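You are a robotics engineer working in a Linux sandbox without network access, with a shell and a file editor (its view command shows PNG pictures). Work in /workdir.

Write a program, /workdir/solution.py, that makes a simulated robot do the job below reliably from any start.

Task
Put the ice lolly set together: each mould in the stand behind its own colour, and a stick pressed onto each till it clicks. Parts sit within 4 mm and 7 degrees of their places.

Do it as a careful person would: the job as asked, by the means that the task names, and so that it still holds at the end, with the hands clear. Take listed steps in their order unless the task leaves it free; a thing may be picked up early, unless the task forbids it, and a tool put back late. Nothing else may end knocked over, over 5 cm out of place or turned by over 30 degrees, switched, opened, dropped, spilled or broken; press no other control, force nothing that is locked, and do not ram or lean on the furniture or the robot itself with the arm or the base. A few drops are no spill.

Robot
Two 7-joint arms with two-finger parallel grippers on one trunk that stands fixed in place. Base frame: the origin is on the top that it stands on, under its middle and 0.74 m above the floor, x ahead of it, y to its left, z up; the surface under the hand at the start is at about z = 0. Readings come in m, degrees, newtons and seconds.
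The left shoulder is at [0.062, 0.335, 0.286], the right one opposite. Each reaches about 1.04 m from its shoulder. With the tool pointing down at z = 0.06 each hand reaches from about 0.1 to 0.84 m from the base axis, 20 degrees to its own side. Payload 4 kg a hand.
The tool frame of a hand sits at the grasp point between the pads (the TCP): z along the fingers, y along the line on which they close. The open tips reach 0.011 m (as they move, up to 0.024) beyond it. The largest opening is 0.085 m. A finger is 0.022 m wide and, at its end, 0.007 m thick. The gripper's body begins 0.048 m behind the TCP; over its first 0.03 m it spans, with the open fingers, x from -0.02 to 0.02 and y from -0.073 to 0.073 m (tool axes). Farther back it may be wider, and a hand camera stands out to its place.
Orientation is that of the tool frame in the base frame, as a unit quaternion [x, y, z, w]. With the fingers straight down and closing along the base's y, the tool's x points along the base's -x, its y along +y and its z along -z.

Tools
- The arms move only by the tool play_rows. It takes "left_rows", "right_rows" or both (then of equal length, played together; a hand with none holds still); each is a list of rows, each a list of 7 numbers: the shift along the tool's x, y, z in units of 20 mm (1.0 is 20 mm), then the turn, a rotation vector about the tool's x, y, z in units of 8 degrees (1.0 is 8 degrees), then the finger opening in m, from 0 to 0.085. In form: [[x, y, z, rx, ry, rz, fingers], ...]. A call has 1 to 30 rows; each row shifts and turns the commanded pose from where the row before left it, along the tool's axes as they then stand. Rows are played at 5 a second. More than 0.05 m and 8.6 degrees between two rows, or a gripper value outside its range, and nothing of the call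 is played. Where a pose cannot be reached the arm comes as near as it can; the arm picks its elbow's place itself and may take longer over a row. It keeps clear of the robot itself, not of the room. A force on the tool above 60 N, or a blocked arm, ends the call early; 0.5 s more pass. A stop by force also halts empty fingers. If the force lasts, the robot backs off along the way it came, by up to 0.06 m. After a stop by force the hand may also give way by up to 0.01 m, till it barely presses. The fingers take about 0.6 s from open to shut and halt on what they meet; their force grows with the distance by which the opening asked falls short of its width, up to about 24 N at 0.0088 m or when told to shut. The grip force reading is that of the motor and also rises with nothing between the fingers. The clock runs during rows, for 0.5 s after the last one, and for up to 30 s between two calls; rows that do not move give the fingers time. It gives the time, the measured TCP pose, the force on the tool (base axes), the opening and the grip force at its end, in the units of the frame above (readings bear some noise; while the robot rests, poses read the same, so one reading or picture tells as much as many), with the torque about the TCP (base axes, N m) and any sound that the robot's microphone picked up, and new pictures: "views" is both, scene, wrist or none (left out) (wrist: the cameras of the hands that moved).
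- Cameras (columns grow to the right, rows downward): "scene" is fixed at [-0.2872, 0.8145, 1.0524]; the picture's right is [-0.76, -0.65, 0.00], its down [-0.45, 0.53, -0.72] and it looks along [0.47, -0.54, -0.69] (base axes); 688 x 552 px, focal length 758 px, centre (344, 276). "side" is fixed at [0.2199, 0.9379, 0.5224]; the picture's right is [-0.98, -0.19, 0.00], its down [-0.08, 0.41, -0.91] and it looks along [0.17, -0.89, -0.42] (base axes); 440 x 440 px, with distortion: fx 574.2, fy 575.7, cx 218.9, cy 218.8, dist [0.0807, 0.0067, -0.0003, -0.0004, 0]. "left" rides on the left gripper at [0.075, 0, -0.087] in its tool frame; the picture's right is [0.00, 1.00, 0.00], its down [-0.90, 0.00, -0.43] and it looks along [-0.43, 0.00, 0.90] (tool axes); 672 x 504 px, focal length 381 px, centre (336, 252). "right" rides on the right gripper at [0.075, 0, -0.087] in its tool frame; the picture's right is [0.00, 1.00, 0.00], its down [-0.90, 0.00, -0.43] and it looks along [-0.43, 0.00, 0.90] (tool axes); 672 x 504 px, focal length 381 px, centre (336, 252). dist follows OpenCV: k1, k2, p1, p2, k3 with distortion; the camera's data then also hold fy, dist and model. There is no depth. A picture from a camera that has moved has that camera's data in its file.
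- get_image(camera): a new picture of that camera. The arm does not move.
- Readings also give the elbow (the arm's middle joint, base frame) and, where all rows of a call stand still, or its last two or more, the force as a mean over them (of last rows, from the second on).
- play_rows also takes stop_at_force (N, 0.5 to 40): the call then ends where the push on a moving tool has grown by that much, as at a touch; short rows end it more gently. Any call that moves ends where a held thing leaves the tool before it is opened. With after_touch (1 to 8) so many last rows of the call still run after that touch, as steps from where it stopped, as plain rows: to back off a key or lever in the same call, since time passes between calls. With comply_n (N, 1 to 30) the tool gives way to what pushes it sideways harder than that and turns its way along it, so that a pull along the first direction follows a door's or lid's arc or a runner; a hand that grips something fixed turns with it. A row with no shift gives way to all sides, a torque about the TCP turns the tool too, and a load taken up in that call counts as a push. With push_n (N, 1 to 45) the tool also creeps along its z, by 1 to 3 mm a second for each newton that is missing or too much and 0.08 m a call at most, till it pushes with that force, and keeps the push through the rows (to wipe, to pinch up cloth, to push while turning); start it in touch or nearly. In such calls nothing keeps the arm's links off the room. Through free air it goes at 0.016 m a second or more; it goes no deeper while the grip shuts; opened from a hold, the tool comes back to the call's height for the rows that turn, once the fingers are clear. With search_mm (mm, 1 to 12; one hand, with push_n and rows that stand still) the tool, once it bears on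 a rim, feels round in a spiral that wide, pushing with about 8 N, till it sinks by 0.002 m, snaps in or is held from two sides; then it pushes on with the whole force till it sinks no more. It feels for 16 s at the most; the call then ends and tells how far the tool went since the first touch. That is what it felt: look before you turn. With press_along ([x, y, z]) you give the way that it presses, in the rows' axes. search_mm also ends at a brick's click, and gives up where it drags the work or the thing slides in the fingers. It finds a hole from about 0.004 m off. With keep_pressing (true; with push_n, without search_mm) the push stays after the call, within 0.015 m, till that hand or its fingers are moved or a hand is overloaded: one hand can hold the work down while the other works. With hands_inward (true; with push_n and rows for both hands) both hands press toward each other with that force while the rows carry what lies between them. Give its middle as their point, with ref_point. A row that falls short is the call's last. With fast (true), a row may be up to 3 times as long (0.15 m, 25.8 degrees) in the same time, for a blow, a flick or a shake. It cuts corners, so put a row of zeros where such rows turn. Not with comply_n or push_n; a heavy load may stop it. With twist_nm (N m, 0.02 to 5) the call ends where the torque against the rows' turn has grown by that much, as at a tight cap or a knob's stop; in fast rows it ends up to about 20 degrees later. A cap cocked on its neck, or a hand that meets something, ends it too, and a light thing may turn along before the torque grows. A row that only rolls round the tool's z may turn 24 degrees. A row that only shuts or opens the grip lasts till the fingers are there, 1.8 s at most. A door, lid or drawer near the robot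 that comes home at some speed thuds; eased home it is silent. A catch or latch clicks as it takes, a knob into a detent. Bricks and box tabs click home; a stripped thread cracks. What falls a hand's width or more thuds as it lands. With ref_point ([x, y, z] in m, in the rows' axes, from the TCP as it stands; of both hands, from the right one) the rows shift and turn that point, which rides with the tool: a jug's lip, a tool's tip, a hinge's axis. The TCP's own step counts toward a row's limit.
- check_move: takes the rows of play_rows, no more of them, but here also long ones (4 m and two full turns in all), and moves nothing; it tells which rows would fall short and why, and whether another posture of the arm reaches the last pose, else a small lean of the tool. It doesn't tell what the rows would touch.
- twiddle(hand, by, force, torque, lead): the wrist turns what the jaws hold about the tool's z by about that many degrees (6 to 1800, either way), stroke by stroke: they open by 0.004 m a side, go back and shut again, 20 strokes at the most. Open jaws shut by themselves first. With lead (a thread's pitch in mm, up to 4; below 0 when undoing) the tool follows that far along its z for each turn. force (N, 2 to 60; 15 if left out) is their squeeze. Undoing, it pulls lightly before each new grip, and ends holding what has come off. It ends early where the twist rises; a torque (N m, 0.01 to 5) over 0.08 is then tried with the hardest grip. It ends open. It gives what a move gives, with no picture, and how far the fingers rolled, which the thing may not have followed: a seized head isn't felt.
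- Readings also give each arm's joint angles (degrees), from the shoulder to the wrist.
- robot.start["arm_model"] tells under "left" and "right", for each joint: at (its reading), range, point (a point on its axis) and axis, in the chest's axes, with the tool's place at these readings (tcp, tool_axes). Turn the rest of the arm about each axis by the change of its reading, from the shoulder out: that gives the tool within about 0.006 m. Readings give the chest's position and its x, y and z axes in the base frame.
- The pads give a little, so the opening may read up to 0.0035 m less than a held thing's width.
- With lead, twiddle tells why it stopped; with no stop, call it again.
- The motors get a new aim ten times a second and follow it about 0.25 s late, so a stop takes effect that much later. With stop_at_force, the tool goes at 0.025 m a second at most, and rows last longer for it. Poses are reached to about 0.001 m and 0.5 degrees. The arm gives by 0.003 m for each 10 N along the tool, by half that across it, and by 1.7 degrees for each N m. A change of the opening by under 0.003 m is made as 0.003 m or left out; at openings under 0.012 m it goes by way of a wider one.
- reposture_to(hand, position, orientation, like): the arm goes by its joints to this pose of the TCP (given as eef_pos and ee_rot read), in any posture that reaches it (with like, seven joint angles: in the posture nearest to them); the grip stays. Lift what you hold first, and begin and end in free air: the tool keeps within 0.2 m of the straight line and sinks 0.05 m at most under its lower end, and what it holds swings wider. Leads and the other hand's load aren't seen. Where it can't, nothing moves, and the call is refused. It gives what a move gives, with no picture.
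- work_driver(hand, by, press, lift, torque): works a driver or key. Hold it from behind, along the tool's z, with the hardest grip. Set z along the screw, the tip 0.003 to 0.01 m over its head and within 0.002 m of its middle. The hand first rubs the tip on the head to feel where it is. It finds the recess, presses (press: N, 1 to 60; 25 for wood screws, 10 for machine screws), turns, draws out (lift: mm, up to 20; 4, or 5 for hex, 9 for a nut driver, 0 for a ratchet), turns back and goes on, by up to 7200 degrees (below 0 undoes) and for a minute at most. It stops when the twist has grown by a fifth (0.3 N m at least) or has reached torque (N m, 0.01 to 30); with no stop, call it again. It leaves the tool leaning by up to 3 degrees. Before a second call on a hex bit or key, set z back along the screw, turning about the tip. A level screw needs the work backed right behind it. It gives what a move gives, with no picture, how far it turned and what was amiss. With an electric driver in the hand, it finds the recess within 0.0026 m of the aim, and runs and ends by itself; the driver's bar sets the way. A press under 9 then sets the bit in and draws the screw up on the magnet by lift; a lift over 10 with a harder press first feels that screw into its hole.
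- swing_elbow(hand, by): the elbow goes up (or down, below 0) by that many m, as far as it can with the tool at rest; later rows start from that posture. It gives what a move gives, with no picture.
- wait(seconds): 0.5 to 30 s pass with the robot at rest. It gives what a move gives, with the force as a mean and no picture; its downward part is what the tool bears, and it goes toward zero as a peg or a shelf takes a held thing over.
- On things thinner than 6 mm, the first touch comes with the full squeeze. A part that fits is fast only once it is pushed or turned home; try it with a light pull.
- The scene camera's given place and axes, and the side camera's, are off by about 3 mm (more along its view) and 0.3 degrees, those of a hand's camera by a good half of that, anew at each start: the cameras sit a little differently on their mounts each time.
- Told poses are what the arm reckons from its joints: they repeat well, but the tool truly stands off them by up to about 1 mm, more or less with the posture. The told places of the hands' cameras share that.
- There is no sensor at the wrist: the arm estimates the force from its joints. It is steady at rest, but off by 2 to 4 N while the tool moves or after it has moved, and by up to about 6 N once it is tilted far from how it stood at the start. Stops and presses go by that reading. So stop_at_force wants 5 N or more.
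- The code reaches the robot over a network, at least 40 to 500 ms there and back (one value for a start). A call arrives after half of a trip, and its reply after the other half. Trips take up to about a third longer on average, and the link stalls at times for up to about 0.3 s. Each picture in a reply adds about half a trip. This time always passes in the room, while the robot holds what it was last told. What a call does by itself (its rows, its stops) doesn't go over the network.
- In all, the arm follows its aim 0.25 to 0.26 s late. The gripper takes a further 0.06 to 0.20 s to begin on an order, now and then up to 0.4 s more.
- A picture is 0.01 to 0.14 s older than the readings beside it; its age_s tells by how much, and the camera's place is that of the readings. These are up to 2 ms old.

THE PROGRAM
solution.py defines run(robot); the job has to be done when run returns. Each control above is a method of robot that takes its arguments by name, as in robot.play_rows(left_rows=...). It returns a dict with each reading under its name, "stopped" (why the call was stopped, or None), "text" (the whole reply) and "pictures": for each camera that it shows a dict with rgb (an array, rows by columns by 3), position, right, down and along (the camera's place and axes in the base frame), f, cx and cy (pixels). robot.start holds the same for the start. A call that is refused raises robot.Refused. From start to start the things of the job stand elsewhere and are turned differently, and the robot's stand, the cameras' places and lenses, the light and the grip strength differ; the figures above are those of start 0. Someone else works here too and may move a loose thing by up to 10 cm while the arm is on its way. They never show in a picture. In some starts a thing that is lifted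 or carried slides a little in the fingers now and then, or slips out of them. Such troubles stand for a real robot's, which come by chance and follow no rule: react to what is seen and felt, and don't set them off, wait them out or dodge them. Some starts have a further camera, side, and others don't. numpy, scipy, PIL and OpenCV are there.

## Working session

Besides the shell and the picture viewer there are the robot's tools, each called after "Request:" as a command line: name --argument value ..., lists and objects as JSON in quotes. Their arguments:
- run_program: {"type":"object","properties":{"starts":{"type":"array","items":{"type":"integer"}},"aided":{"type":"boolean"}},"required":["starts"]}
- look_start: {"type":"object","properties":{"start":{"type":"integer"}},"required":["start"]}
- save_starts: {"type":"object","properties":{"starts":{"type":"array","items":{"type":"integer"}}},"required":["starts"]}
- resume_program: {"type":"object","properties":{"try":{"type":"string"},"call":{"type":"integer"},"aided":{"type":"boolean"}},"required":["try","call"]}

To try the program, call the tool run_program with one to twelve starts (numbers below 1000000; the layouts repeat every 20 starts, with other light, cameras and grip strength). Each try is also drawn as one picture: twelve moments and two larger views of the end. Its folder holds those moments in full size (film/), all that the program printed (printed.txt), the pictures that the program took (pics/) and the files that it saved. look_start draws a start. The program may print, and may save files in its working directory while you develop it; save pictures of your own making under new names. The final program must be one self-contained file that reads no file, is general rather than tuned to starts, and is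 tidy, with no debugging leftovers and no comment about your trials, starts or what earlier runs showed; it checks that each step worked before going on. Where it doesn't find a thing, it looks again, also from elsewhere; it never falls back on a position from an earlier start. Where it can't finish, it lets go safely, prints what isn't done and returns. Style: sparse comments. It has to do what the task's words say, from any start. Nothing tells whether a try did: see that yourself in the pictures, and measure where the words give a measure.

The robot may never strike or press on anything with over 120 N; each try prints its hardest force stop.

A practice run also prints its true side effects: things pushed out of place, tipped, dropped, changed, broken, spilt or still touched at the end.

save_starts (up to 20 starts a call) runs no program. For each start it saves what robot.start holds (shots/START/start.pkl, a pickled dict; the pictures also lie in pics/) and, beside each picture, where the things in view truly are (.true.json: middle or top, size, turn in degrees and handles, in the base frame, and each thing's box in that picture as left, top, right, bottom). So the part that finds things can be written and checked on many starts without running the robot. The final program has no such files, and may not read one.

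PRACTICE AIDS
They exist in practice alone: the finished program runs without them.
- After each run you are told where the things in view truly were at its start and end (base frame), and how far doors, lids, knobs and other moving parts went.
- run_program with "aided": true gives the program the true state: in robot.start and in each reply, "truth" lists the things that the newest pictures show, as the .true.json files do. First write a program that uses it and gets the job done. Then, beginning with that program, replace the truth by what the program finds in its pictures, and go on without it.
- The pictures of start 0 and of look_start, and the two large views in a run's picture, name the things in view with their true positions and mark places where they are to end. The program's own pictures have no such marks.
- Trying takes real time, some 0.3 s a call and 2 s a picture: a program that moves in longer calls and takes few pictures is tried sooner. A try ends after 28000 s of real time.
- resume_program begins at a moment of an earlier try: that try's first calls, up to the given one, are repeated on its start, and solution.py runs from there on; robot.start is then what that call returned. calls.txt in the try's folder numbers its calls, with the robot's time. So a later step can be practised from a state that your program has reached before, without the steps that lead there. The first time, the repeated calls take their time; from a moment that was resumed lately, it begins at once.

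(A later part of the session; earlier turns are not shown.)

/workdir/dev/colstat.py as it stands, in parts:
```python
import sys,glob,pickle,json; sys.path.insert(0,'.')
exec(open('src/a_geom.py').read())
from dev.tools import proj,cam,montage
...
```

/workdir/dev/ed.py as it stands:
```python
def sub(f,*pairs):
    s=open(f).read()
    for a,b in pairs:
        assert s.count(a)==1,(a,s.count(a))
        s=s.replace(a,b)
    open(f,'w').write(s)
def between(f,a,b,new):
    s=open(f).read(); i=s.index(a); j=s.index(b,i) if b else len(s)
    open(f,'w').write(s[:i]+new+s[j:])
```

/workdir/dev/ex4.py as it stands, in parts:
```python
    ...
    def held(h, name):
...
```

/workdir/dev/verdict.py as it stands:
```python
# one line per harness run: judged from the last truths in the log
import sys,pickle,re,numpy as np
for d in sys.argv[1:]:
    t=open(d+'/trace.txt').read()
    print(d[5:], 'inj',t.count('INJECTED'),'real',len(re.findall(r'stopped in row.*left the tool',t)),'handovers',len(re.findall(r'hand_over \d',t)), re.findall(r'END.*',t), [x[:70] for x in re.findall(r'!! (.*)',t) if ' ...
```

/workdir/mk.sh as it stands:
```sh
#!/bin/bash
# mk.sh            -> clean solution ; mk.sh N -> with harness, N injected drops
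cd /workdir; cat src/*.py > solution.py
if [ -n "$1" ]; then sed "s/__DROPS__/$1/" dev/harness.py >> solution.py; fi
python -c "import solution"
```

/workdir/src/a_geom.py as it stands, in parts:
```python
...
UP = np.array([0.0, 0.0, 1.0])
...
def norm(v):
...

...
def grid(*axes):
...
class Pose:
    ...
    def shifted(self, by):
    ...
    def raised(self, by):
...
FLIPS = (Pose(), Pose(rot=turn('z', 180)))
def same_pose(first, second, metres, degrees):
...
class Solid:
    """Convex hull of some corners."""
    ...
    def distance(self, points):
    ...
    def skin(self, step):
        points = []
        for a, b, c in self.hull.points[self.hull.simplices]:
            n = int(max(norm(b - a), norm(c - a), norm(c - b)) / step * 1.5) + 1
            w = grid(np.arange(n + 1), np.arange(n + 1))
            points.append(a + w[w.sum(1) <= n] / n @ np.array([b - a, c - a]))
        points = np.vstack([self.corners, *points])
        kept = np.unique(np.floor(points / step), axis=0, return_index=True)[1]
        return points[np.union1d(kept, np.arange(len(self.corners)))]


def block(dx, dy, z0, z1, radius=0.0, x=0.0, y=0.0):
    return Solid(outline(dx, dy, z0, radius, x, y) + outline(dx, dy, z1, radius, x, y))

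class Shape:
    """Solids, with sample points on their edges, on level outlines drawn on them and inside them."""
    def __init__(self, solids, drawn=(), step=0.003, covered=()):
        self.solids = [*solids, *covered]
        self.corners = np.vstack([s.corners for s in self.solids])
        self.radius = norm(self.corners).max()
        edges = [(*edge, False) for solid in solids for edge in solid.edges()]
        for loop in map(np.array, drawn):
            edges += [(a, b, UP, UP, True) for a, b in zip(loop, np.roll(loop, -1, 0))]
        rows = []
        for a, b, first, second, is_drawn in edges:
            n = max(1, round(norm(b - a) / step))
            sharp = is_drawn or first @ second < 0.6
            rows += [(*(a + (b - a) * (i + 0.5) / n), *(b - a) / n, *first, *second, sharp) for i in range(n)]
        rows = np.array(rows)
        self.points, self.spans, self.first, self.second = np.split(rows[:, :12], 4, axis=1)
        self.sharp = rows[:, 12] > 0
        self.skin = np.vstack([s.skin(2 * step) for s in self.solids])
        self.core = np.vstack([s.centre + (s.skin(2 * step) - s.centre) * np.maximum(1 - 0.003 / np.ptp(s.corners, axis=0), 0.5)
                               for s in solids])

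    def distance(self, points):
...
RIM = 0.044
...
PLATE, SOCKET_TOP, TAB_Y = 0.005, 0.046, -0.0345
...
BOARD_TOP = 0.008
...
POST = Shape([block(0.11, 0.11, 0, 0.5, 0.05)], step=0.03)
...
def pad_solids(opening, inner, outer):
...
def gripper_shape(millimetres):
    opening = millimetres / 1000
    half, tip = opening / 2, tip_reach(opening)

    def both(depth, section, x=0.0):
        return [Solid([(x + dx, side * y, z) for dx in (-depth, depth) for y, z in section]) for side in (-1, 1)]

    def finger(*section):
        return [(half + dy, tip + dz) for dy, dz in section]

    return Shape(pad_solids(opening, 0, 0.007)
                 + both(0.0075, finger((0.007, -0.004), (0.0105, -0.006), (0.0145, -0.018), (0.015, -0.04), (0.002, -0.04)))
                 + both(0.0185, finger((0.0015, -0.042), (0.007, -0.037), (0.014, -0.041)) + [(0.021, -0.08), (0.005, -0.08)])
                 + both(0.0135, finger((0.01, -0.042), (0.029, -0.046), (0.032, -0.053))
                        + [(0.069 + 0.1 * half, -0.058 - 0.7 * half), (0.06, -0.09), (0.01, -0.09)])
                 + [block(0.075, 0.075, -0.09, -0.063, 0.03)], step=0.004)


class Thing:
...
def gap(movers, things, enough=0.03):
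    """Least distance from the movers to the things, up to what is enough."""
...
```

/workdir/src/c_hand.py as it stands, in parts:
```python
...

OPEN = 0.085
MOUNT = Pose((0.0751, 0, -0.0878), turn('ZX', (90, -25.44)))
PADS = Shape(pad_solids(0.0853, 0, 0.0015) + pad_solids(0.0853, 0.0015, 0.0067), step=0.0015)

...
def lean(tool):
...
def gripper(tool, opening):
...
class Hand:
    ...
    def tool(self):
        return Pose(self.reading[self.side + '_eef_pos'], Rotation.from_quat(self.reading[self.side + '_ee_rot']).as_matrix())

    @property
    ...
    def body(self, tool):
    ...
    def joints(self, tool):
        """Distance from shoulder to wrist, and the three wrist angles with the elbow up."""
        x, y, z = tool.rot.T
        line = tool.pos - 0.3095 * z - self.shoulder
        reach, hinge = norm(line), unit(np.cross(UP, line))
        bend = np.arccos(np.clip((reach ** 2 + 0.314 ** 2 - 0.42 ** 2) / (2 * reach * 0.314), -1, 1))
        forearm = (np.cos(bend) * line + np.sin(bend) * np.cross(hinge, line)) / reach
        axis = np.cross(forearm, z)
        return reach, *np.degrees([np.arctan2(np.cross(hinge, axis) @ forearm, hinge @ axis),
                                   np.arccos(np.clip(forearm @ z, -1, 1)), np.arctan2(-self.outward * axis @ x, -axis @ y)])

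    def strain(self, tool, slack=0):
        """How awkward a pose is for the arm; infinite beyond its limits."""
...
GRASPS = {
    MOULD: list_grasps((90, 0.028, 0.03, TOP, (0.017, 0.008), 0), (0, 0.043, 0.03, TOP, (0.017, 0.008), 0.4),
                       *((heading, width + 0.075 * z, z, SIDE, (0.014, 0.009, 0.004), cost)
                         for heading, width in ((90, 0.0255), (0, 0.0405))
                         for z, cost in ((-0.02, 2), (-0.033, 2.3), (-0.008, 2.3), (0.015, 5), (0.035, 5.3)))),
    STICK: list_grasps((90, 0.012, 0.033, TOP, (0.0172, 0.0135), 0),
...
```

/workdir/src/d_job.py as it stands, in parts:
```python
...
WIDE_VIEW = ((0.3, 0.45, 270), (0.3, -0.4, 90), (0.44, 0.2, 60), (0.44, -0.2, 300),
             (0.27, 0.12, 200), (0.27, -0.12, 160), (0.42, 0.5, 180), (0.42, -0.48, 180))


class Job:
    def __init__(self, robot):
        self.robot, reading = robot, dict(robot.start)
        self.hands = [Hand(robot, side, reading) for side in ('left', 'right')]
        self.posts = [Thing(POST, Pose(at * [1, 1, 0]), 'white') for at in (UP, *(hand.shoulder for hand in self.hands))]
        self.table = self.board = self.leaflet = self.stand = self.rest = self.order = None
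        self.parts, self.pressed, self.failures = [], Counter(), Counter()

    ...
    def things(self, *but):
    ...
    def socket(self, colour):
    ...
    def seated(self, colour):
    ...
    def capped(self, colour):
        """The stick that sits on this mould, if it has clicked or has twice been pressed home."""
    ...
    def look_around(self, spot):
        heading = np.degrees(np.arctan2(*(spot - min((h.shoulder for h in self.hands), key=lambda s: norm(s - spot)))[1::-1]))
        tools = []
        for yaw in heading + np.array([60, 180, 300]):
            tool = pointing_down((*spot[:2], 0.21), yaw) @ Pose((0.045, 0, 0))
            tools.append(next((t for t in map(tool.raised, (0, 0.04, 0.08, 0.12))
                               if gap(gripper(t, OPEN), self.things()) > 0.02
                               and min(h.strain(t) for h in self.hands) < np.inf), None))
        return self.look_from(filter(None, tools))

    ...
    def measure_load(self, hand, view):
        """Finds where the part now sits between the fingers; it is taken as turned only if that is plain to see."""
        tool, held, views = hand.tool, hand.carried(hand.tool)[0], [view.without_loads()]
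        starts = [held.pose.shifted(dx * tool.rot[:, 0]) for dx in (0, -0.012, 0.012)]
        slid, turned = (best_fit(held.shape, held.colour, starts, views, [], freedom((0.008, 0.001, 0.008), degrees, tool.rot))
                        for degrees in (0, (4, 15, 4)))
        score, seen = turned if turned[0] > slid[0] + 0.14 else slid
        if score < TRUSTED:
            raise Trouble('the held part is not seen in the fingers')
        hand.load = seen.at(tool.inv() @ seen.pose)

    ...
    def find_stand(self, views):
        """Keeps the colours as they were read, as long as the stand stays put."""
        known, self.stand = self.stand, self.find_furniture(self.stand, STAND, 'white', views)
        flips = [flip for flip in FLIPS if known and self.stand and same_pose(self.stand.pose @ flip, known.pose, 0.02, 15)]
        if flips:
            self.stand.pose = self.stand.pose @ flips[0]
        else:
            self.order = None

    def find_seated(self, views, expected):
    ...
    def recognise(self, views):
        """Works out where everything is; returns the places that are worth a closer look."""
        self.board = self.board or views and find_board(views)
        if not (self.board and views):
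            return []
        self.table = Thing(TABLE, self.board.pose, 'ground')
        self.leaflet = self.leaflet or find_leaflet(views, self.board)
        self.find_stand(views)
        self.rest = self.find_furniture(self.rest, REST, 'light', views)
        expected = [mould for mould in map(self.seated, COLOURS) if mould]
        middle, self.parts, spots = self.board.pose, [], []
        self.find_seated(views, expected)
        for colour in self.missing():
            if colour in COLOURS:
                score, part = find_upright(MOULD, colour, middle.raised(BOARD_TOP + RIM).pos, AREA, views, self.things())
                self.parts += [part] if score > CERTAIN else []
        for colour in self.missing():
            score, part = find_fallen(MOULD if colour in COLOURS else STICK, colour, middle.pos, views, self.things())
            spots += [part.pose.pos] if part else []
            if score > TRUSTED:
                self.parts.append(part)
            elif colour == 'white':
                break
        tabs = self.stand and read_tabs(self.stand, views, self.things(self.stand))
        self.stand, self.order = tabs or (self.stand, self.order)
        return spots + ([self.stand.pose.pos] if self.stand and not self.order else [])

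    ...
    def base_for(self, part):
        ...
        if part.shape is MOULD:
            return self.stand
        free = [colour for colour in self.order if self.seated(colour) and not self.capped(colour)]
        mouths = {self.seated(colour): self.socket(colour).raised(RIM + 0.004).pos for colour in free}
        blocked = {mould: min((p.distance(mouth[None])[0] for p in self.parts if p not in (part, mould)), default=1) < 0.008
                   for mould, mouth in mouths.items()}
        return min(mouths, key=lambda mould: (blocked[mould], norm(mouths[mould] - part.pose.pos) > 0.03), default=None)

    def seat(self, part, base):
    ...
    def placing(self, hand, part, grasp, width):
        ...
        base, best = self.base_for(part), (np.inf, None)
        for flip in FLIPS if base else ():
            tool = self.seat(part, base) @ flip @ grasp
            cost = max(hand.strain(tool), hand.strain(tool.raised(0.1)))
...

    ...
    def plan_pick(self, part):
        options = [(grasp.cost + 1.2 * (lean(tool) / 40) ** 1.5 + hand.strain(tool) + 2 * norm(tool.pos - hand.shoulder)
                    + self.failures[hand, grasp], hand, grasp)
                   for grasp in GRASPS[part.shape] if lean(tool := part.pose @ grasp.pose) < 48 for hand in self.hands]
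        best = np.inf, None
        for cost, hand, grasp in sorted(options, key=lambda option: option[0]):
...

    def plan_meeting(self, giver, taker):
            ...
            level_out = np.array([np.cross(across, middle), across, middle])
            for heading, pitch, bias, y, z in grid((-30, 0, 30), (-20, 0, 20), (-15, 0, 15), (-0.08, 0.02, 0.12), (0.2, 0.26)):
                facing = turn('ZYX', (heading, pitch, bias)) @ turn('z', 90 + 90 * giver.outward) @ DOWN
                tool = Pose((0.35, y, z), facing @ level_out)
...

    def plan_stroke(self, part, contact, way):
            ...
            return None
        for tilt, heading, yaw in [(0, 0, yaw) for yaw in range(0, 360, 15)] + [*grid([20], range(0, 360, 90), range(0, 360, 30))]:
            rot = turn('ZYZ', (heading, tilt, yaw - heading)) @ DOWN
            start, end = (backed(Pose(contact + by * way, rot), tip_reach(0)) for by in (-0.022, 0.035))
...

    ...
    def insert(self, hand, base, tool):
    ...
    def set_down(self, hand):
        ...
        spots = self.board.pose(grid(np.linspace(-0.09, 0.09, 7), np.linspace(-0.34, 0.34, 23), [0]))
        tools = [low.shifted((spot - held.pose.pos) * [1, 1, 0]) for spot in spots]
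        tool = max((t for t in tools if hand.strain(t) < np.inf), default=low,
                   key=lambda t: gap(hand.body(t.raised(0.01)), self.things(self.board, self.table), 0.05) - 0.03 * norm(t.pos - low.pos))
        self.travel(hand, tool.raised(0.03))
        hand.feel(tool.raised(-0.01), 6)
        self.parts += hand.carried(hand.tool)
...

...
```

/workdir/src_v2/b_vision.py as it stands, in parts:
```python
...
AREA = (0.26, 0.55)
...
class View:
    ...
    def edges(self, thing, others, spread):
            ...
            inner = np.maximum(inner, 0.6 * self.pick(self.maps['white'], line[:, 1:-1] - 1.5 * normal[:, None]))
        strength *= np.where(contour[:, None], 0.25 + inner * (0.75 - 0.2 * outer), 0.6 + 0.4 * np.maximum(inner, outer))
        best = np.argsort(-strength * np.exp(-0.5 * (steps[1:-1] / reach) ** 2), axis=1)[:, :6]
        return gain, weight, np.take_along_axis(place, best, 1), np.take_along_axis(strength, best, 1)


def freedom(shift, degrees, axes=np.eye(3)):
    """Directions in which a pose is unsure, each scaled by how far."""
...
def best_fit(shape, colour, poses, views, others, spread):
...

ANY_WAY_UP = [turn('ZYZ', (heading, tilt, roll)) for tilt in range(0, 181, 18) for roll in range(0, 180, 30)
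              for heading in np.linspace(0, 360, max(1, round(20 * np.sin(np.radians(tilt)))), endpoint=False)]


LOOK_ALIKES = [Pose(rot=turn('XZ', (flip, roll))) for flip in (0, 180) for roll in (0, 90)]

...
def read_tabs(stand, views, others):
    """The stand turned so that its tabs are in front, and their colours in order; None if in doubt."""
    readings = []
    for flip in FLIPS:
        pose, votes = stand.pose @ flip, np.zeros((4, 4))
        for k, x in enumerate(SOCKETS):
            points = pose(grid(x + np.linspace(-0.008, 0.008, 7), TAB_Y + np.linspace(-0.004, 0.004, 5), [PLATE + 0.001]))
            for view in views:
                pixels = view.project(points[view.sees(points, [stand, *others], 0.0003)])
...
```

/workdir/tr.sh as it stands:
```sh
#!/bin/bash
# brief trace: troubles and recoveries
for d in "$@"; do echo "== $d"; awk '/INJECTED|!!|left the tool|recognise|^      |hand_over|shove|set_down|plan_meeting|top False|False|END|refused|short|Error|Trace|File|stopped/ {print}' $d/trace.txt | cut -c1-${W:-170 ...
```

```bash
cd /workdir && python - <<'E'
import sys; sys.path.insert(0,'dev')
from ed import sub
sub('src/a_geom.py',
('''        self.core = np.vstack([s.centre + (s.skin(2 * step) - s.centre) * np.maximum(1 - 0.003 / np.ptp(s.corners, axis=0), 0.5)
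                               for s in solids])
''','''        self.core = np.vstack([s.core(2 * step) for s in solids])
'''),
('''        return points[np.union1d(kept, np.arange(len(self.corners)))]
''','''        return points[np.union1d(kept, np.arange(len(self.corners)))]

    def core(self, step):
        return self.centre + (self.skin(step) - self.centre) * np.maximum(1 - 0.003 / np.ptp(self.corners, axis=0), 0.5)
'''),
('''    return Shape(pad_solids(opening, 0, 0.007)
                 + both(0.0075, finger((0.007, -0.004), (0.0105, -0.006), (0.0145, -0.018), (0.015, -0.04), (0.002, -0.04)))
                 + both(0.0185, finger((0.0015, -0.042), (0.007, -0.037), (0.014, -0.041)) + [(0.021, -0.08), (0.005, -0.08)])
                 + both(0.0135, finger((0.01, -0.042), (0.029, -0.046), (0.032, -0.053))
                        + [(0.069 + 0.1 * half, -0.058 - 0.7 * half), (0.06, -0.09), (0.01, -0.09)])
                 + [block(0.075, 0.075, -0.09, -0.063, 0.03)], step=0.004)
''','''    backs = finger((0.007, -0.004), (0.0105, -0.006), (0.0145, -0.018), (0.015, -0.04), (0.002, -0.04))
    inner_links = finger((0.0015, -0.042), (0.007, -0.037), (0.014, -0.041)) + [(0.021, -0.08), (0.005, -0.08)]
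    outer_links = (finger((0.01, -0.042), (0.029, -0.046), (0.032, -0.053))
                   + [(0.069 + 0.1 * half, -0.058 - 0.7 * half), (0.06, -0.09), (0.01, -0.09)])
    return Shape(pad_solids(opening, 0, 0.007) + both(0.0075, backs) + both(0.0185, inner_links)
                 + both(0.0135, outer_links) + [block(0.075, 0.075, -0.09, -0.063, 0.03)], step=0.004)
'''),
('''    def both(depth, section, x=0.0):
        return [Solid([(x + dx, side * y, z) for dx in (-depth, depth) for y, z in section]) for side in (-1, 1)]
''','''    def both(depth, section):
        return [Solid([(x, side * y, z) for x in (-depth, depth) for y, z in section]) for side in (-1, 1)]
'''))
sub('src/b_vision.py',
('''        strength *= np.where(contour[:, None], 0.25 + inner * (0.75 - 0.2 * outer), 0.6 + 0.4 * np.maximum(inner, outer))
''','''        as_contour, as_crease = 0.25 + inner * (0.75 - 0.2 * outer), 0.6 + 0.4 * np.maximum(inner, outer)
        strength *= np.where(contour[:, None], as_contour, as_crease)
'''),
('''    readings = []
    for flip in FLIPS:''','''    readings, tab = [], grid(np.linspace(-0.008, 0.008, 7), TAB_Y + np.linspace(-0.004, 0.004, 5), [PLATE + 0.001])
    for flip in FLIPS:'''),
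('''            points = pose(grid(x + np.linspace(-0.008, 0.008, 7), TAB_Y + np.linspace(-0.004, 0.004, 5), [PLATE + 0.001]))
''','''            points = pose(tab + [x, 0, 0])
'''),
('''0.06 * 0''','') if False else ('''                for heading''','''                for heading''') if False else ('''range(0, 180, 30)
              for heading in np.linspace(0, 360, max(1, round(20 * np.sin(np.radians(tilt)))), endpoint=False)]


LOOK''','''range(0, 180, 30)
              for heading in np.linspace(0, 360, max(1, round(20 * np.sin(np.radians(tilt)))), endpoint=False)]
LOOK'''))
sub('src/c_hand.py',
('''        return Pose(self.reading[self.side + '_eef_pos'], Rotation.from_quat(self.reading[self.side + '_ee_rot']).as_matrix())
''','''        rotation = Rotation.from_quat(self.reading[self.side + '_ee_rot'])
        return Pose(self.reading[self.side + '_eef_pos'], rotation.as_matrix())
'''),
('''        return reach, *np.degrees([np.arctan2(np.cross(hinge, axis) @ forearm, hinge @ axis),
                                   np.arccos(np.clip(forearm @ z, -1, 1)), np.arctan2(-self.outward * axis @ x, -axis @ y)])
''','''        twist = np.arctan2(np.cross(hinge, axis) @ forearm, hinge @ axis)
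        roll = np.arctan2(-self.outward * axis @ x, -axis @ y)
        return reach, *np.degrees([twist, np.arccos(np.clip(forearm @ z, -1, 1)), roll])
'''),
('''        bend = np.arccos(np.clip((reach ** 2 + 0.314 ** 2 - 0.42 ** 2) / (2 * reach * 0.314), -1, 1))
        forearm = (np.cos(bend) * line + np.sin(bend) * np.cross(hinge, line)) / reach
''','''        dip = np.arccos(np.clip((reach ** 2 + FOREARM ** 2 - UPPER_ARM ** 2) / (2 * reach * FOREARM), -1, 1))
        forearm = (np.cos(dip) * line + np.sin(dip) * np.cross(hinge, line)) / reach
'''),
('tool.pos - 0.3095 * z','tool.pos - WRIST_TO_TCP * z'),
('''OPEN = 0.085
''','''OPEN = 0.085
UPPER_ARM, FOREARM, WRIST_TO_TCP = 0.42, 0.314, 0.3095
'''))
sub('src/d_job.py',
('''        self.posts = [Thing(POST, Pose(at * [1, 1, 0]), 'white') for at in (UP, *(hand.shoulder for hand in self.hands))]
''','''        self.posts = [Thing(POST, Pose((x, y, 0)), 'white')
                      for x, y, _ in (reading['chest position'], *(hand.shoulder for hand in self.hands))]
'''),
('''        heading = np.degrees(np.arctan2(*(spot - min((h.shoulder for h in self.hands), key=lambda s: norm(s - spot)))[1::-1]))
        tools = []
        for yaw in heading + np.array([60, 180, 300]):
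''','''        dx, dy, _ = min((spot - hand.shoulder for hand in self.hands), key=norm)
        tools = []
        for yaw in np.degrees(np.arctan2(dy, dx)) + np.array([60, 180, 300]):
'''),
('''        slid, turned = (best_fit(held.shape, held.colour, starts, views, [], freedom((0.008, 0.001, 0.008), degrees, tool.rot))
                        for degrees in (0, (4, 15, 4)))
''','''        spreads = [freedom((0.008, 0.001, 0.008), degrees, tool.rot) for degrees in (0, (4, 15, 4))]
        slid, turned = (best_fit(held.shape, held.colour, starts, views, [], spread) for spread in spreads)
'''),
('''        flips = [flip for flip in FLIPS if known and self.stand and same_pose(self.stand.pose @ flip, known.pose, 0.02, 15)]
        if flips:
            self.stand.pose = self.stand.pose @ flips[0]
        else:
            self.order = None
''','''        for flip in FLIPS if known and self.stand else ():
            if same_pose(self.stand.pose @ flip, known.pose, 0.02, 15):
                self.stand.pose = self.stand.pose @ flip
                return
        self.order = None
'''),
('''        middle, self.parts, spots = self.board.pose, [], []
''','''        middle, self.parts, spots = self.board.pose.pos, [], []
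'''),
('''middle.raised(BOARD_TOP + RIM).pos, AREA''','''middle + (BOARD_TOP + RIM) * UP, AREA'''),
('''colour, middle.pos, views, self.things())''','''colour, middle, views, self.things())'''),
('''        free = [colour for colour in self.order if self.seated(colour) and not self.capped(colour)]
        mouths = {self.seated(colour): self.socket(colour).raised(RIM + 0.004).pos for colour in free}
        blocked = {mould: min((p.distance(mouth[None])[0] for p in self.parts if p not in (part, mould)), default=1) < 0.008
                   for mould, mouth in mouths.items()}
        return min(mouths, key=lambda mould: (blocked[mould], norm(mouths[mould] - part.pose.pos) > 0.03), default=None)
''','''
        def rank(mould):
            mouth = self.socket(mould.colour).raised(RIM + 0.004).pos
            blocked = any(p.distance(mouth[None])[0] < 0.008 for p in self.parts if p not in (part, mould))
            return blocked, norm(mouth - part.pose.pos) > 0.03

        free = [mould for mould in map(self.seated, self.order) if mould and not self.capped(mould.colour)]
        return min(free, key=rank, default=None)
'''),
('''                    + self.failures[hand, grasp], hand, grasp)
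                   for grasp in GRASPS[part.shape] if lean(tool := part.pose @ grasp.pose) < 48 for hand in self.hands]
''','''                    + self.failures[hand, grasp], hand, grasp)
                   for grasp in GRASPS[part.shape] if lean(tool := part.pose @ grasp.pose) < 48 for hand in self.hands]
'''),
('''        options = [(grasp.cost + 1.2 * (lean(tool) / 40) ** 1.5 + hand.strain(tool) + 2 * norm(tool.pos - hand.shoulder)
                    + self.failures[hand, grasp], hand, grasp)
''','''        options = [(grasp.cost + self.failures[hand, grasp] + 1.2 * (lean(tool) / 40) ** 1.5 + hand.strain(tool)
                    + 2 * norm(tool.pos - hand.shoulder), hand, grasp)
'''),
('''            for heading, pitch, bias, y, z in grid((-30, 0, 30), (-20, 0, 20), (-15, 0, 15), (-0.08, 0.02, 0.12), (0.2, 0.26)):
''','''            for heading, pitch, bias, y, z in MEETINGS:
'''),
('''        for tilt, heading, yaw in [(0, 0, yaw) for yaw in range(0, 360, 15)] + [*grid([20], range(0, 360, 90), range(0, 360, 30))]:
''','''        for tilt, heading, yaw in STROKES:
'''),
('''(0.42, -0.48, 180))
''','''(0.42, -0.48, 180))
MEETINGS = grid((-30, 0, 30), (-20, 0, 20), (-15, 0, 15), (-0.08, 0.02, 0.12), (0.2, 0.26))
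STROKES = np.r_[grid([0], [0], range(0, 360, 15)), grid([20], range(0, 360, 90), range(0, 360, 30))]
'''),
('''        tools = [low.shifted((spot - held.pose.pos) * [1, 1, 0]) for spot in spots]
        tool = max((t for t in tools if hand.strain(t) < np.inf), default=low,
                   key=lambda t: gap(hand.body(t.raised(0.01)), self.things(self.board, self.table), 0.05) - 0.03 * norm(t.pos - low.pos))
''','''        tools = [low.shifted((spot - held.pose.pos) * [1, 1, 0]) for spot in spots]
        others = self.things(self.board, self.table)
        tool = max((t for t in tools if hand.strain(t) < np.inf), default=low,
                   key=lambda t: gap(hand.body(t.raised(0.01)), others, 0.05) - 0.03 * norm(t.pos - low.pos))
'''))
E
./mk.sh; awk 'length>120 {print FILENAME": "FNR": "length": "$0}' src/*.py
python - <<'E'
# unused names
import ast,re
s=open('/workdir/solution.py').read(); t=ast.parse(s)
names=set()
for n in ast.walk(t):
    if isinstance(n,(ast.FunctionDef,ast.ClassDef)): names.add(n.name)
    if isinstance(n,ast.Name) and isinstance(n.ctx,ast.Store): names.add(n.id)
    if isinstance(n,ast.Attribute) and isinstance(n.ctx,ast.Store): names.add(n.attr)
    if isinstance(n,ast.alias): names.add(n.asname or n.name)
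    if isinstance(n,ast.arg): names.add(n.arg)
print([n for n in names if len(re.findall(r'\b'+n+r'\b',s))<2])
E
```

```text
src/d_job.py: 259: 121:             if cost < best[0] and lean(tool) < 42 and gap(gripper(tool, width + 0.016), self.things(part, base)) > 0.002:
['run', '__matmul__', '__call__']
```

```bash
cd /workdir && python - <<'E'
import sys; sys.path.insert(0,'dev')
from ed import sub
sub('src/d_job.py',('''            if cost < best[0] and lean(tool) < 42 and gap(gripper(tool, width + 0.016), self.things(part, base)) > 0.002:
''','''            if cost < best[0] and lean(tool) < 42 and gap(gripper(tool, width + 0.016), others) > 0.002:
'''),('''        for flip in FLIPS if base else ():
            tool = self.seat''','''        others = self.things(part, base)
        for flip in FLIPS if base else ():
            tool = self.seat'''))
E
./mk.sh 4
```

```text
(no output)
```

Request:
run_program --starts '[140,141,142,143,144,145,146,147,148,149]' --aided true

```text
start 140: the program ran to its end; ended at 966 s after 322 calls; force stops 0; side effects: none; picture: runs/018_start140/film.png
truly, at the start (base frame, m): lolly stand middle [0.332, 0.122, 0.031], turned 53.0 degrees; red lolly mould middle [0.395, 0.41, 0.052], turned -90.0 degrees; yellow lolly mould middle [0.271, 0.31, 0.052], turned -19.0 degrees; green lolly mould middle [0.26, 0.393, 0.052], turned 168.0 degrees; purple lolly mould middle [0.4, 0.31, 0.052], turned -90.0 degrees; lolly stick middle [0.27, -0.16, 0.063], turned 0.0 degrees; lolly stick middle [0.317, -0.16, 0.063], turned 0.0 degrees; lolly stick middle [0.363, -0.16, 0.063], turned 0.0 degrees; lolly stick middle [0.41, -0.16, 0.063], turned 0.0 degrees; lolly set leaflet middle [0.601, 0.285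, 0.133], turned -91.0 degrees; stick rest middle [0.34, -0.16, 0.039], turned -90.0 degrees; teal prep board middle [0.34, 0.1, 0.004], turned -90.0 degrees
truly, at the end (base frame, m): lolly stand middle [0.333, 0.122, 0.031], turned 52.0 degrees; red lolly mould middle [0.284, 0.058, 0.057], turned -127.0 degrees; yellow lolly mould middle [0.317, 0.1, 0.057], turned 52.0 degrees; green lolly mould middle [0.349, 0.144, 0.057], turned 53.0 degrees; purple lolly mould middle [0.383, 0.186, 0.057], turned 52.0 degrees; lolly stick middle [0.349, 0.144, 0.092], turned 52.0 degrees; lolly stick middle [0.284, 0.058, 0.092], turned 52.0 degrees; lolly stick middle [0.317, 0.1, 0.092], turned 53.0 degrees; lolly stick middle [0.383, 0.186, 0.092], turned 53.0 degrees; lolly set leaflet middle [0.601, 0.285, 0.133], turned -91.0 degrees; stick rest middle [0.339, -0.16, 0.039], turned -90.0 degrees
Looking again: a part slipped out of the fingers.
Looking again: a part slipped out of the fingers.
Looking again: a thing is not where it was.
Looking again: a part slipped out of the fingers.
Looking again: a part slipped out of the fingers.
The set is put together.

start 141: the program ran to its end; ended at 637 s after 231 calls; force stops 0; side effects: none; picture: runs/018_start141/film.png
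truly, at the start (base frame, m): lolly stand middle [0.317, 0.025, 0.031], turned -82.0 degrees; red lolly mould middle [0.386, 0.301, 0.052], turned 161.0 degrees; yellow lolly mould middle [0.26, 0.205, 0.052], turned -90.0 degrees; green lolly mould middle [0.255, 0.305, 0.052], turned -90.0 degrees; purple lolly mould middle [0.375, 0.215, 0.052], turned -90.0 degrees; lolly stick middle [0.244, -0.255, 0.063], turned 0.0 degrees; lolly stick middle [0.291, -0.255, 0.063], turned 0.0 degrees; lolly stick middle [0.338, -0.255, 0.063], turned 0.0 degrees; lolly stick middle [0.384, -0.255, 0.063], turned 0.0 degrees; lolly set leaflet middle [0.593, 0.208, 0.133], turned -90.0 degrees; stick rest middle [0.314, -0.255, 0.039], turned -90.0 degrees; teal prep board middle [0.315, 0.005, 0.004], turned -90.0 degrees
truly, at the end (base frame, m): lolly stand middle [0.316, 0.025, 0.031], turned -82.0 degrees; red lolly mould middle [0.305, 0.105, 0.057], turned 98.0 degrees; yellow lolly mould middle [0.313, 0.052, 0.057], turned -82.0 degrees; green lolly mould middle [0.32, -0.002, 0.057], turned -82.0 degrees; purple lolly mould middle [0.328, -0.056, 0.057], turned -82.0 degrees; lolly stick middle [0.32, -0.002, 0.092], turned -81.0 degrees; lolly stick middle [0.313, 0.052, 0.092], turned -82.0 degrees; lolly stick middle [0.305, 0.105, 0.092], turned -83.0 degrees; lolly stick middle [0.336, -0.047, 0.096], turned -82.0 degrees; stick rest middle [0.314, -0.255, 0.039], turned -90.0 degrees; lolly set leaflet middle [0.593, 0.208, 0.133], turned -90.0 degrees
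Looking again: a part slipped out of the fingers.
Looking again: a part slipped out of the fingers.
Not done: no stick is pressed onto the purple mould.

start 142: the program ran to its end; ended at 1054 s after 397 calls; force stops 0; side effects: none; picture: runs/018_start142/film.png
truly, at the start (base frame, m): lolly stand middle [0.305, 0.083, 0.031], turned 17.0 degrees; red lolly mould middle [0.345, 0.36, 0.052], turned -90.0 degrees; yellow lolly mould middle [0.253, 0.243, 0.052], turned -24.0 degrees; green lolly mould middle [0.23, 0.35, 0.052], turned -90.0 degrees; purple lolly mould middle [0.35, 0.26, 0.052], turned -90.0 degrees; lolly stick middle [0.22, -0.21, 0.063], turned 0.0 degrees; lolly stick middle [0.267, -0.21, 0.063], turned 0.0 degrees; lolly stick middle [0.313, -0.21, 0.063], turned 0.0 degrees; lolly stick middle [0.36, -0.21, 0.063], turned 0.0 degrees; lolly set leaflet middle [0.538, 0.25, 0.133], turned -90.0 degrees; stick rest middle [0.29, -0.21, 0.039], turned -90.0 degrees; teal prep board middle [0.29, 0.05, 0.004], turned -90.0 degrees
truly, at the end (base frame, m): lolly stand middle [0.304, 0.083, 0.031], turned 18.0 degrees; red lolly mould middle [0.228, 0.059, 0.057], turned -162.0 degrees; yellow lolly mould middle [0.279, 0.074, 0.057], turned -162.0 degrees; green lolly mould middle [0.33, 0.091, 0.057], turned -163.0 degrees; purple lolly mould middle [0.382, 0.108, 0.057], turned -162.0 degrees; lolly stick middle [0.382, 0.108, 0.092], turned 18.0 degrees; lolly stick middle [0.279, 0.074, 0.092], turned 18.0 degrees; lolly stick middle [0.228, 0.059, 0.092], turned 18.0 degrees; lolly stick middle [0.33, 0.091, 0.092], turned 17.0 degrees; lolly set leaflet middle [0.538, 0.25, 0.133], turned -90.0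 degrees; stick rest middle [0.29, -0.21, 0.039], turned -90.0 degrees
Looking again: a part slipped out of the fingers.
Looking again: a part slipped out of the fingers.
Looking again: a part slipped out of the fingers.
Looking again: a thing is not where it was.
Looking again: the part had to be put down.
Looking again: the part had to be put down.
Looking again: a thing is not where it was.
The set is put together.

start 143: the program ran to its end; ended at 592 s after 242 calls; force stops 0; side effects: none; picture: runs/018_start143/film.png
truly, at the start (base frame, m): lolly stand middle [0.348, 0.036, 0.031], turned 108.0 degrees; red lolly mould middle [0.391, 0.31, 0.052], turned -91.0 degrees; yellow lolly mould middle [0.298, 0.234, 0.052], turned -173.0 degrees; green lolly mould middle [0.276, 0.301, 0.052], turned -91.0 degrees; purple lolly mould middle [0.395, 0.21, 0.052], turned -91.0 degrees; lolly stick middle [0.261, -0.259, 0.063], turned -1.0 degrees; lolly stick middle [0.307, -0.259, 0.063], turned -1.0 degrees; lolly stick middle [0.354, -0.26, 0.063], turned -1.0 degrees; lolly stick middle [0.401, -0.26, 0.063], turned -1.0 degrees; lolly set leaflet middle [0.594, 0.206, 0.133], turned -91.0 degrees; stick rest middle [0.331, -0.26, 0.039], turned -91.0 degrees; teal prep board middle [0.333, 0.0, 0.004], turned -91.0 degrees
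truly, at the end (base frame, m): lolly stand middle [0.348, 0.036, 0.031], turned 108.0 degrees; red lolly mould middle [0.372, -0.04, 0.057], turned -72.0 degrees; yellow lolly mould middle [0.356, 0.012, 0.057], turned -72.0 degrees; green lolly mould middle [0.339, 0.061, 0.057], turned -72.0 degrees; purple lolly mould middle [0.322, 0.113, 0.057], turned 108.0 degrees; lolly stick middle [0.322, 0.113, 0.092], turned 108.0 degrees; lolly stick middle [0.356, 0.012, 0.092], turned -71.0 degrees; lolly stick middle [0.372, -0.04, 0.092], turned -71.0 degrees; lolly stick middle [0.339, 0.061, 0.092], turned -71.0 degrees; stick rest middle [0.331, -0.259, 0.039], turned -91.0 degrees; lolly set leaflet middle [0.594, 0.206, 0.133], turned -91.0 degrees
Looking again: a part slipped out of the fingers.
Looking again: a part slipped out of the fingers.
Looking again: a part slipped out of the fingers.
The set is put together.

start 144: the program ran to its end; ended at 516 s after 204 calls; force stops 0; side effects: none; picture: runs/018_start144/film.png
truly, at the start (base frame, m): lolly stand middle [0.29, 0.05, 0.031], turned -90.0 degrees; red lolly mould middle [0.34, 0.373, 0.052], turned -78.0 degrees; yellow lolly mould middle [0.254, 0.249, 0.052], turned -111.0 degrees; green lolly mould middle [0.23, 0.35, 0.052], turned -90.0 degrees; purple lolly mould middle [0.35, 0.26, 0.052], turned -90.0 degrees; lolly stick middle [0.22, -0.21, 0.063], turned 0.0 degrees; lolly stick middle [0.267, -0.21, 0.063], turned 0.0 degrees; lolly stick middle [0.313, -0.21, 0.063], turned 0.0 degrees; lolly stick middle [0.36, -0.21, 0.063], turned 0.0 degrees; lolly set leaflet middle [0.552, 0.271, 0.133], turned -88.0 degrees; stick rest middle [0.29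, -0.21, 0.039], turned -90.0 degrees; teal prep board middle [0.29, 0.05, 0.004], turned -90.0 degrees
truly, at the end (base frame, m): lolly stand middle [0.29, 0.05, 0.031], turned -90.0 degrees; red lolly mould middle [0.29, 0.131, 0.057], turned -90.0 degrees; yellow lolly mould middle [0.29, 0.077, 0.057], turned -90.0 degrees; green lolly mould middle [0.289, 0.022, 0.057], turned -90.0 degrees; purple lolly mould middle [0.289, -0.031, 0.057], turned -90.0 degrees; lolly stick middle [0.289, 0.022, 0.092], turned 89.0 degrees; lolly stick middle [0.29, 0.131, 0.092], turned -91.0 degrees; lolly stick middle [0.29, 0.077, 0.092], turned -91.0 degrees; lolly stick middle [0.289, -0.031, 0.092], turned -90.0 degrees; lolly set leaflet middle [0.552, 0.271, 0.133], turned -88.0 degrees; stick rest middle [0.29, -0.21, 0.039], turned -90.0 degrees
Looking again: a part slipped out of the fingers.
The set is put together.

start 145: the program ran to its end; ended at 319 s after 145 calls; force stops 0; side effects: none; picture: runs/018_start145/film.png
truly, at the start (base frame, m): lolly stand middle [0.282, 0.147, 0.031], turned 2.0 degrees; red lolly mould middle [0.345, 0.41, 0.052], turned -90.0 degrees; yellow lolly mould middle [0.244, 0.334, 0.052], turned -123.0 degrees; green lolly mould middle [0.23, 0.4, 0.052], turned -90.0 degrees; purple lolly mould middle [0.35, 0.31, 0.052], turned -90.0 degrees; lolly stick middle [0.22, -0.16, 0.063], turned 0.0 degrees; lolly stick middle [0.267, -0.16, 0.063], turned 0.0 degrees; lolly stick middle [0.313, -0.16, 0.063], turned 0.0 degrees; lolly stick middle [0.36, -0.16, 0.063], turned 0.0 degrees; lolly set leaflet middle [0.554, 0.278, 0.133], turned -91.0 degrees; stick rest middle [0.29, -0.16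, 0.039], turned -90.0 degrees; teal prep board middle [0.29, 0.1, 0.004], turned -90.0 degrees
truly, at the end (base frame, m): lolly stand middle [0.282, 0.148, 0.031], turned 2.0 degrees; red lolly mould middle [0.202, 0.145, 0.057], turned -177.0 degrees; yellow lolly mould middle [0.255, 0.147, 0.057], turned -177.0 degrees; green lolly mould middle [0.31, 0.149, 0.057], turned -178.0 degrees; purple lolly mould middle [0.364, 0.151, 0.057], turned -178.0 degrees; lolly stick middle [0.31, 0.149, 0.092], turned 2.0 degrees; lolly stick middle [0.202, 0.145, 0.092], turned 2.0 degrees; lolly stick middle [0.255, 0.147, 0.092], turned 3.0 degrees; lolly stick middle [0.364, 0.151, 0.092], turned 3.0 degrees; lolly set leaflet middle [0.554, 0.278, 0.133], turned -91.0 degrees; stick rest middle [0.29, -0.16, 0.039], turned -90.0 degrees
The set is put together.

start 146: the program ran to its end; ended at 772 s after 280 calls; force stops 0; side effects: none; picture: runs/018_start146/film.png
truly, at the start (base frame, m): lolly stand middle [0.314, 0.044, 0.031], turned -5.0 degrees; red lolly mould middle [0.362, 0.312, 0.052], turned -88.0 degrees; yellow lolly mould middle [0.256, 0.198, 0.052], turned -88.0 degrees; green lolly mould middle [0.247, 0.298, 0.052], turned -88.0 degrees; purple lolly mould middle [0.356, 0.209, 0.052], turned -111.0 degrees; lolly stick middle [0.259, -0.262, 0.063], turned 2.0 degrees; lolly stick middle [0.305, -0.26, 0.063], turned 2.0 degrees; lolly stick middle [0.352, -0.259, 0.063], turned 2.0 degrees; lolly stick middle [0.399, -0.257, 0.063], turned 2.0 degrees; stick rest middle [0.329, -0.259, 0.039], turned -88.0 degrees; lolly set leaflet middle [0.595, 0.123, 0.133], turned -88.0 degrees; teal prep board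 middle [0.319, 0.0, 0.004], turned -88.0 degrees
truly, at the end (base frame, m): lolly stand middle [0.317, 0.125, 0.031], turned 17.0 degrees; red lolly mould middle [0.24, 0.1, 0.057], turned -163.0 degrees; yellow lolly mould middle [0.291, 0.116, 0.057], turned -163.0 degrees; green lolly mould middle [0.342, 0.132, 0.057], turned -163.0 degrees; purple lolly mould middle [0.395, 0.148, 0.057], turned -163.0 degrees; lolly stick middle [0.342, 0.132, 0.092], turned 16.0 degrees; lolly stick middle [0.24, 0.1, 0.092], turned 17.0 degrees; lolly stick middle [0.291, 0.116, 0.092], turned 16.0 degrees; lolly stick middle [0.395, 0.148, 0.092], turned 17.0 degrees; stick rest middle [0.33, -0.259, 0.039], turned -88.0 degrees
Looking again: a part slipped out of the fingers.
Looking again: the right hand has no clear way.
Looking again: the right hand has no clear way.
Looking again: a part slipped out of the fingers.
Looking again: a part slipped out of the fingers.
Looking again: the left hand did not get where it was sent.
The set is put together.

start 147: the program ran to its end; ended at 4218 s after 1103 calls; force stops 0; side effects: lolly stick2 on the floor; picture: runs/018_start147/film.png
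truly, at the start (base frame, m): lolly stand middle [0.323, 0.005, 0.031], turned -88.0 degrees; red lolly mould middle [0.368, 0.316, 0.052], turned -88.0 degrees; yellow lolly mould middle [0.262, 0.203, 0.052], turned -88.0 degrees; green lolly mould middle [0.254, 0.303, 0.052], turned -88.0 degrees; purple lolly mould middle [0.376, 0.216, 0.052], turned -88.0 degrees; lolly stick middle [0.261, -0.257, 0.063], turned 2.0 degrees; lolly stick middle [0.307, -0.256, 0.063], turned 2.0 degrees; lolly stick middle [0.354, -0.255, 0.063], turned 2.0 degrees; lolly stick middle [0.401, -0.253, 0.063], turned 2.0 degrees; lolly set leaflet middle [0.593, 0.132, 0.133], turned -89.0 degrees; stick rest middle [0.331, -0.255, 0.039], turned -88.0 degrees; teal prep board middle [0.323, 0.005, 0.004], turned -88.0 degrees
truly, at the end (base frame, m): lolly stand middle [0.323, 0.005, 0.031], turned -88.0 degrees; red lolly mould middle [0.482, 0.458, 0.014], turned 58.0 degrees; yellow lolly mould middle [0.231, 0.483, 0.02], turned -100.0 degrees; green lolly mould middle [0.324, -0.021, 0.057], turned -88.0 degrees; purple lolly mould middle [0.326, -0.075, 0.057], turned -88.0 degrees; lolly stick middle [0.324, -0.021, 0.092], turned -88.0 degrees; lolly stick middle [0.464, 0.428, 0.017], turned -121.0 degrees; lolly stick middle [0.811, -0.994, -0.72], turned -63.0 degrees; lolly stick middle [0.326, -0.075, 0.092], turned -88.0 degrees; stick rest middle [0.331, -0.255, 0.039], turned -88.0 degrees
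Looking again: a part slipped out of the fingers.
Looking again: a part slipped out of the fingers.
Looking again: a thing is not where it was.
Looking again: a thing is not where it was.
Looking again: a thing is not where it was.
Looking again: a part slipped out of the fingers.
Looking again: a part slipped out of the fingers.
Looking again: a thing is not where it was.
Looking again: a thing is not where it was.
Looking again: a thing is not where it was.
Looking again: the held part is not seen in the fingers.
Looking again: the held part is not seen in the fingers.
Looking again: a part slipped out of the fingers.
Looking again: a thing is not where it was.
Looking again: a thing is not where it was.
Looking again: the fingers missed the part.
Not done: the red mould is not in the stand; the yellow mould is not in the stand; no stick is pressed onto the red mould; no stick is pressed onto the yellow mould.

start 148: the program ran to its end; ended at 303 s after 147 calls; force stops 0; side effects: none; picture: runs/018_start148/film.png
truly, at the start (base frame, m): lolly stand middle [0.335, 0.076, 0.031], turned -175.0 degrees; red lolly mould middle [0.395, 0.36, 0.052], turned -90.0 degrees; yellow lolly mould middle [0.285, 0.25, 0.052], turned -90.0 degrees; green lolly mould middle [0.299, 0.343, 0.052], turned 129.0 degrees; purple lolly mould middle [0.381, 0.277, 0.052], turned 34.0 degrees; lolly stick middle [0.27, -0.21, 0.063], turned 0.0 degrees; lolly stick middle [0.317, -0.21, 0.063], turned 0.0 degrees; lolly stick middle [0.363, -0.21, 0.063], turned 0.0 degrees; lolly stick middle [0.41, -0.21, 0.063], turned 0.0 degrees; lolly set leaflet middle [0.598, 0.264, 0.133], turned -89.0 degrees; stick rest middle [0.34, -0.21, 0.039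], turned -90.0 degrees; teal prep board middle [0.34, 0.05, 0.004], turned -90.0 degrees
truly, at the end (base frame, m): lolly stand middle [0.335, 0.077, 0.031], turned -175.0 degrees; red lolly mould middle [0.417, 0.084, 0.057], turned -175.0 degrees; yellow lolly mould middle [0.362, 0.079, 0.057], turned -175.0 degrees; green lolly mould middle [0.309, 0.075, 0.057], turned 4.0 degrees; purple lolly mould middle [0.255, 0.071, 0.057], turned 5.0 degrees; lolly stick middle [0.309, 0.075, 0.092], turned 4.0 degrees; lolly stick middle [0.416, 0.084, 0.092], turned 4.0 degrees; lolly stick middle [0.362, 0.079, 0.092], turned 4.0 degrees; lolly stick middle [0.255, 0.071, 0.092], turned 5.0 degrees; stick rest middle [0.339, -0.21, 0.039], turned -90.0 degrees; lolly set leaflet middle [0.598, 0.264, 0.133], turned -89.0 degrees
The set is put together.

start 149: the program ran to its end; ended at 644 s after 261 calls; force stops 0; side effects: none; picture: runs/018_start149/film.png
truly, at the start (base frame, m): lolly stand middle [0.328, 0.022, 0.031], turned 75.0 degrees; red lolly mould middle [0.395, 0.31, 0.052], turned -90.0 degrees; yellow lolly mould middle [0.268, 0.218, 0.052], turned -41.0 degrees; green lolly mould middle [0.283, 0.31, 0.052], turned 147.0 degrees; purple lolly mould middle [0.4, 0.21, 0.052], turned -90.0 degrees; lolly stick middle [0.27, -0.26, 0.063], turned 0.0 degrees; lolly stick middle [0.317, -0.26, 0.063], turned 0.0 degrees; lolly stick middle [0.363, -0.26, 0.063], turned 0.0 degrees; lolly stick middle [0.41, -0.26, 0.063], turned 0.0 degrees; stick rest middle [0.34, -0.26, 0.039], turned -90.0 degrees; lolly set leaflet middle [0.595, 0.217, 0.133], turned -88.0 degrees; teal prep board middle [0.34, 0.0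, 0.004], turned -90.0 degrees
truly, at the end (base frame, m): lolly stand middle [0.327, 0.023, 0.031], turned 75.0 degrees; red lolly mould middle [0.306, -0.055, 0.057], turned -105.0 degrees; yellow lolly mould middle [0.319, -0.003, 0.057], turned -105.0 degrees; green lolly mould middle [0.334, 0.049, 0.057], turned 75.0 degrees; purple lolly mould middle [0.348, 0.101, 0.057], turned -105.0 degrees; lolly stick middle [0.334, 0.049, 0.092], turned -105.0 degrees; lolly stick middle [0.306, -0.055, 0.092], turned 75.0 degrees; lolly stick middle [0.319, -0.003, 0.092], turned -106.0 degrees; lolly stick middle [0.348, 0.101, 0.092], turned -105.0 degrees; stick rest middle [0.34, -0.26, 0.039], turned -90.0 degrees; lolly set leaflet middle [0.595, 0.217, 0.133], turned -88.0 degrees
Looking again: a part slipped out of the fingers.
Looking again: a part slipped out of the fingers.
Looking again: a part slipped out of the fingers.
Looking again: a part slipped out of the fingers.
The set is put together.
```

```bash
cd /workdir; python dev/verdict.py runs/018* | cut -c1-400; W=200 ./tr.sh runs/018_start141 | tail -22
```

```text
018_start140 inj 4 real 0 handovers 2 ['END [] 966.2 cpu 109'] ["[93] refresh Trouble('a thing is not where it was')"] []
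018_start141 inj 2 real 0 handovers 1 ["END ['no stick is pressed onto the purple mould'] 636.5 cpu 101"] [] []
018_start142 inj 4 real 0 handovers 3 ['END [] 1053.7 cpu 144'] ["[175] refresh Trouble('a thing is not where it was')", "[298] refresh Trouble('a thing is not where it was')"] []
018_start143 inj 3 real 0 handovers 2 ['END [] 592.2 cpu 58'] [] []
018_start144 inj 1 real 0 handovers 1 ['END [] 515.8 cpu 41'] [] []
018_start145 inj 0 real 0 handovers 0 ['END [] 319.4 cpu 16'] [] []
018_start146 inj 3 real 0 handovers 1 ['END [] 771.5 cpu 126'] ["[60] route Trouble('the right hand has no clear way')", "[61] route Trouble('the right hand has no clear way')", "[75] route Trouble('the right hand has no clear way')", "[76] route Trouble('the right hand has no clear way')", "[244] go Trouble('the left hand did not get where it was sent')"] []
018_start147 inj 4 real 5 handovers 1 ["END ['the red mould is not in the stand', 'the yellow mould is not in the stand', 'no stick is pressed onto the red mould', 'no stick is pressed onto the yellow mould'] 4217.6 cpu 1563"] ["[156] refresh Trouble('a thing is not where it was')", "[237] refresh Trouble('a thing is not where it was')", "[286] refresh Trouble('a thing is not where it was')", "[46
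018_start148 inj 0 real 0 handovers 0 ['END [] 303.2 cpu 16'] [] []
018_start149 inj 4 real 0 handovers 3 ['END [] 643.3 cpu 61'] [] []
  !! [78] go Trouble('a part slipped out of the fingers')
  [87] recognise 5.1s views 4 spots 1 order rygp [0.36, 0.54, 0.55, 0.6, 0.49, 0.01, 0.54, 0.58, 0.0, 0.0, 0.0, 0.0, 0.55, 0.55]
      white (0.4272,-0.1926,0.0282) yaw 18 tilt 99 err [0.2 0.4 1.2] tilt 98 parts 8
  [93] recognise 8.3s views 7 spots 1 order rygp [0.39, 0.53, 0.49, 0.6, 0.52, 0.01, 0.49, 0.5, 0.0, 0.0, 0.0, 0.0, 0.56, 0.56]
      white (0.4275,-0.1924,0.0283) yaw 17 tilt 99 err [0.5 0.6 1.3] tilt 98 parts 8
214s [93] pick white right w 0.050 cost 2.0 top False lean 6 open 0.072
  [98] plan_meeting 1.9s (0.3500,-0.0800,0.2000) yaw 120 tilt 111
236s [98] hand_over right
  [109] hand_over 0.5s [-14  -1  11  99   0  81  25] [ 20  27  -9 104 -46  56  -6]
   [114] play_rows stopped in row 5 (left hand): it sank and bears again, or is held from {'heard': 'snap'}
   [131] play_rows stopped in row 5 (right hand): it sank and bears again, or is held fro {'heard': 'snap'}
   INJECTED DROP
   [140] play_rows the held thing left the tool {}
  !! [140] go Trouble('a part slipped out of the fingers')
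  [149] recognise 6.2s views 4 spots 1 order rygp [0.39, 0.52, 0.62, 0.64, 0.01, 0.02, 0.06, 0.54, 0.5, 0.5, 0.0, 0.1, 0.11, 0.11, 0.17, 0.14, 0.12, 0.13] parts 7
  [155] recognise 9.8s views 7 spots 1 order rygp [0.39, 0.48, 0.69, 0.71, 0.0, 0.0, 0.01, 0.52, 0.5, 0.5, 0.01, 0.1, 0.11, 0.1, 0.04, 0.04, 0.03, 0.04] parts 7
  [176] recognise 18.1s views 15 spots 1 order rygp [0.4, 0.49, 0.64, 0.67, 0.01, 0.01, 0.01, 0.52, 0.47, 0.48, 0.02, 0.11, 0.13, 0.07, 0.05, 0.02, 0.09, 0.09] parts 7
   [189] play_rows stopped in row 5 (right hand): it sank and bears again, or is held fro {'heard': 'snap'}
  [201] recognise 6.2s views 4 spots 1 order rygp [0.4, 0.53, 0.65, 0.65, 0.02, 0.03, 0.03, 0.0, 0.52, 0.48, 0.48, 0.11, 0.13, 0.13, 0.19, 0.18, 0.11, 0.09] parts 7
  [207] recognise 10.0s views 7 spots 1 order rygp [0.39, 0.49, 0.68, 0.68, 0.0, 0.0, 0.01, 0.01, 0.52, 0.48, 0.48, 0.11, 0.11, 0.07, 0.04, 0.03, 0.06, 0.03] parts 7
  [227] recognise 18.4s views 15 spots 1 order rygp [0.4, 0.5, 0.67, 0.67, 0.01, 0.01, 0.02, 0.02, 0.47, 0.47, 0.45, 0.13, 0.14, 0.09, 0.04, 0.01, 0.04, 0.05] parts 7
END ['no stick is pressed onto the purple mould'] 636.5 cpu 101
```

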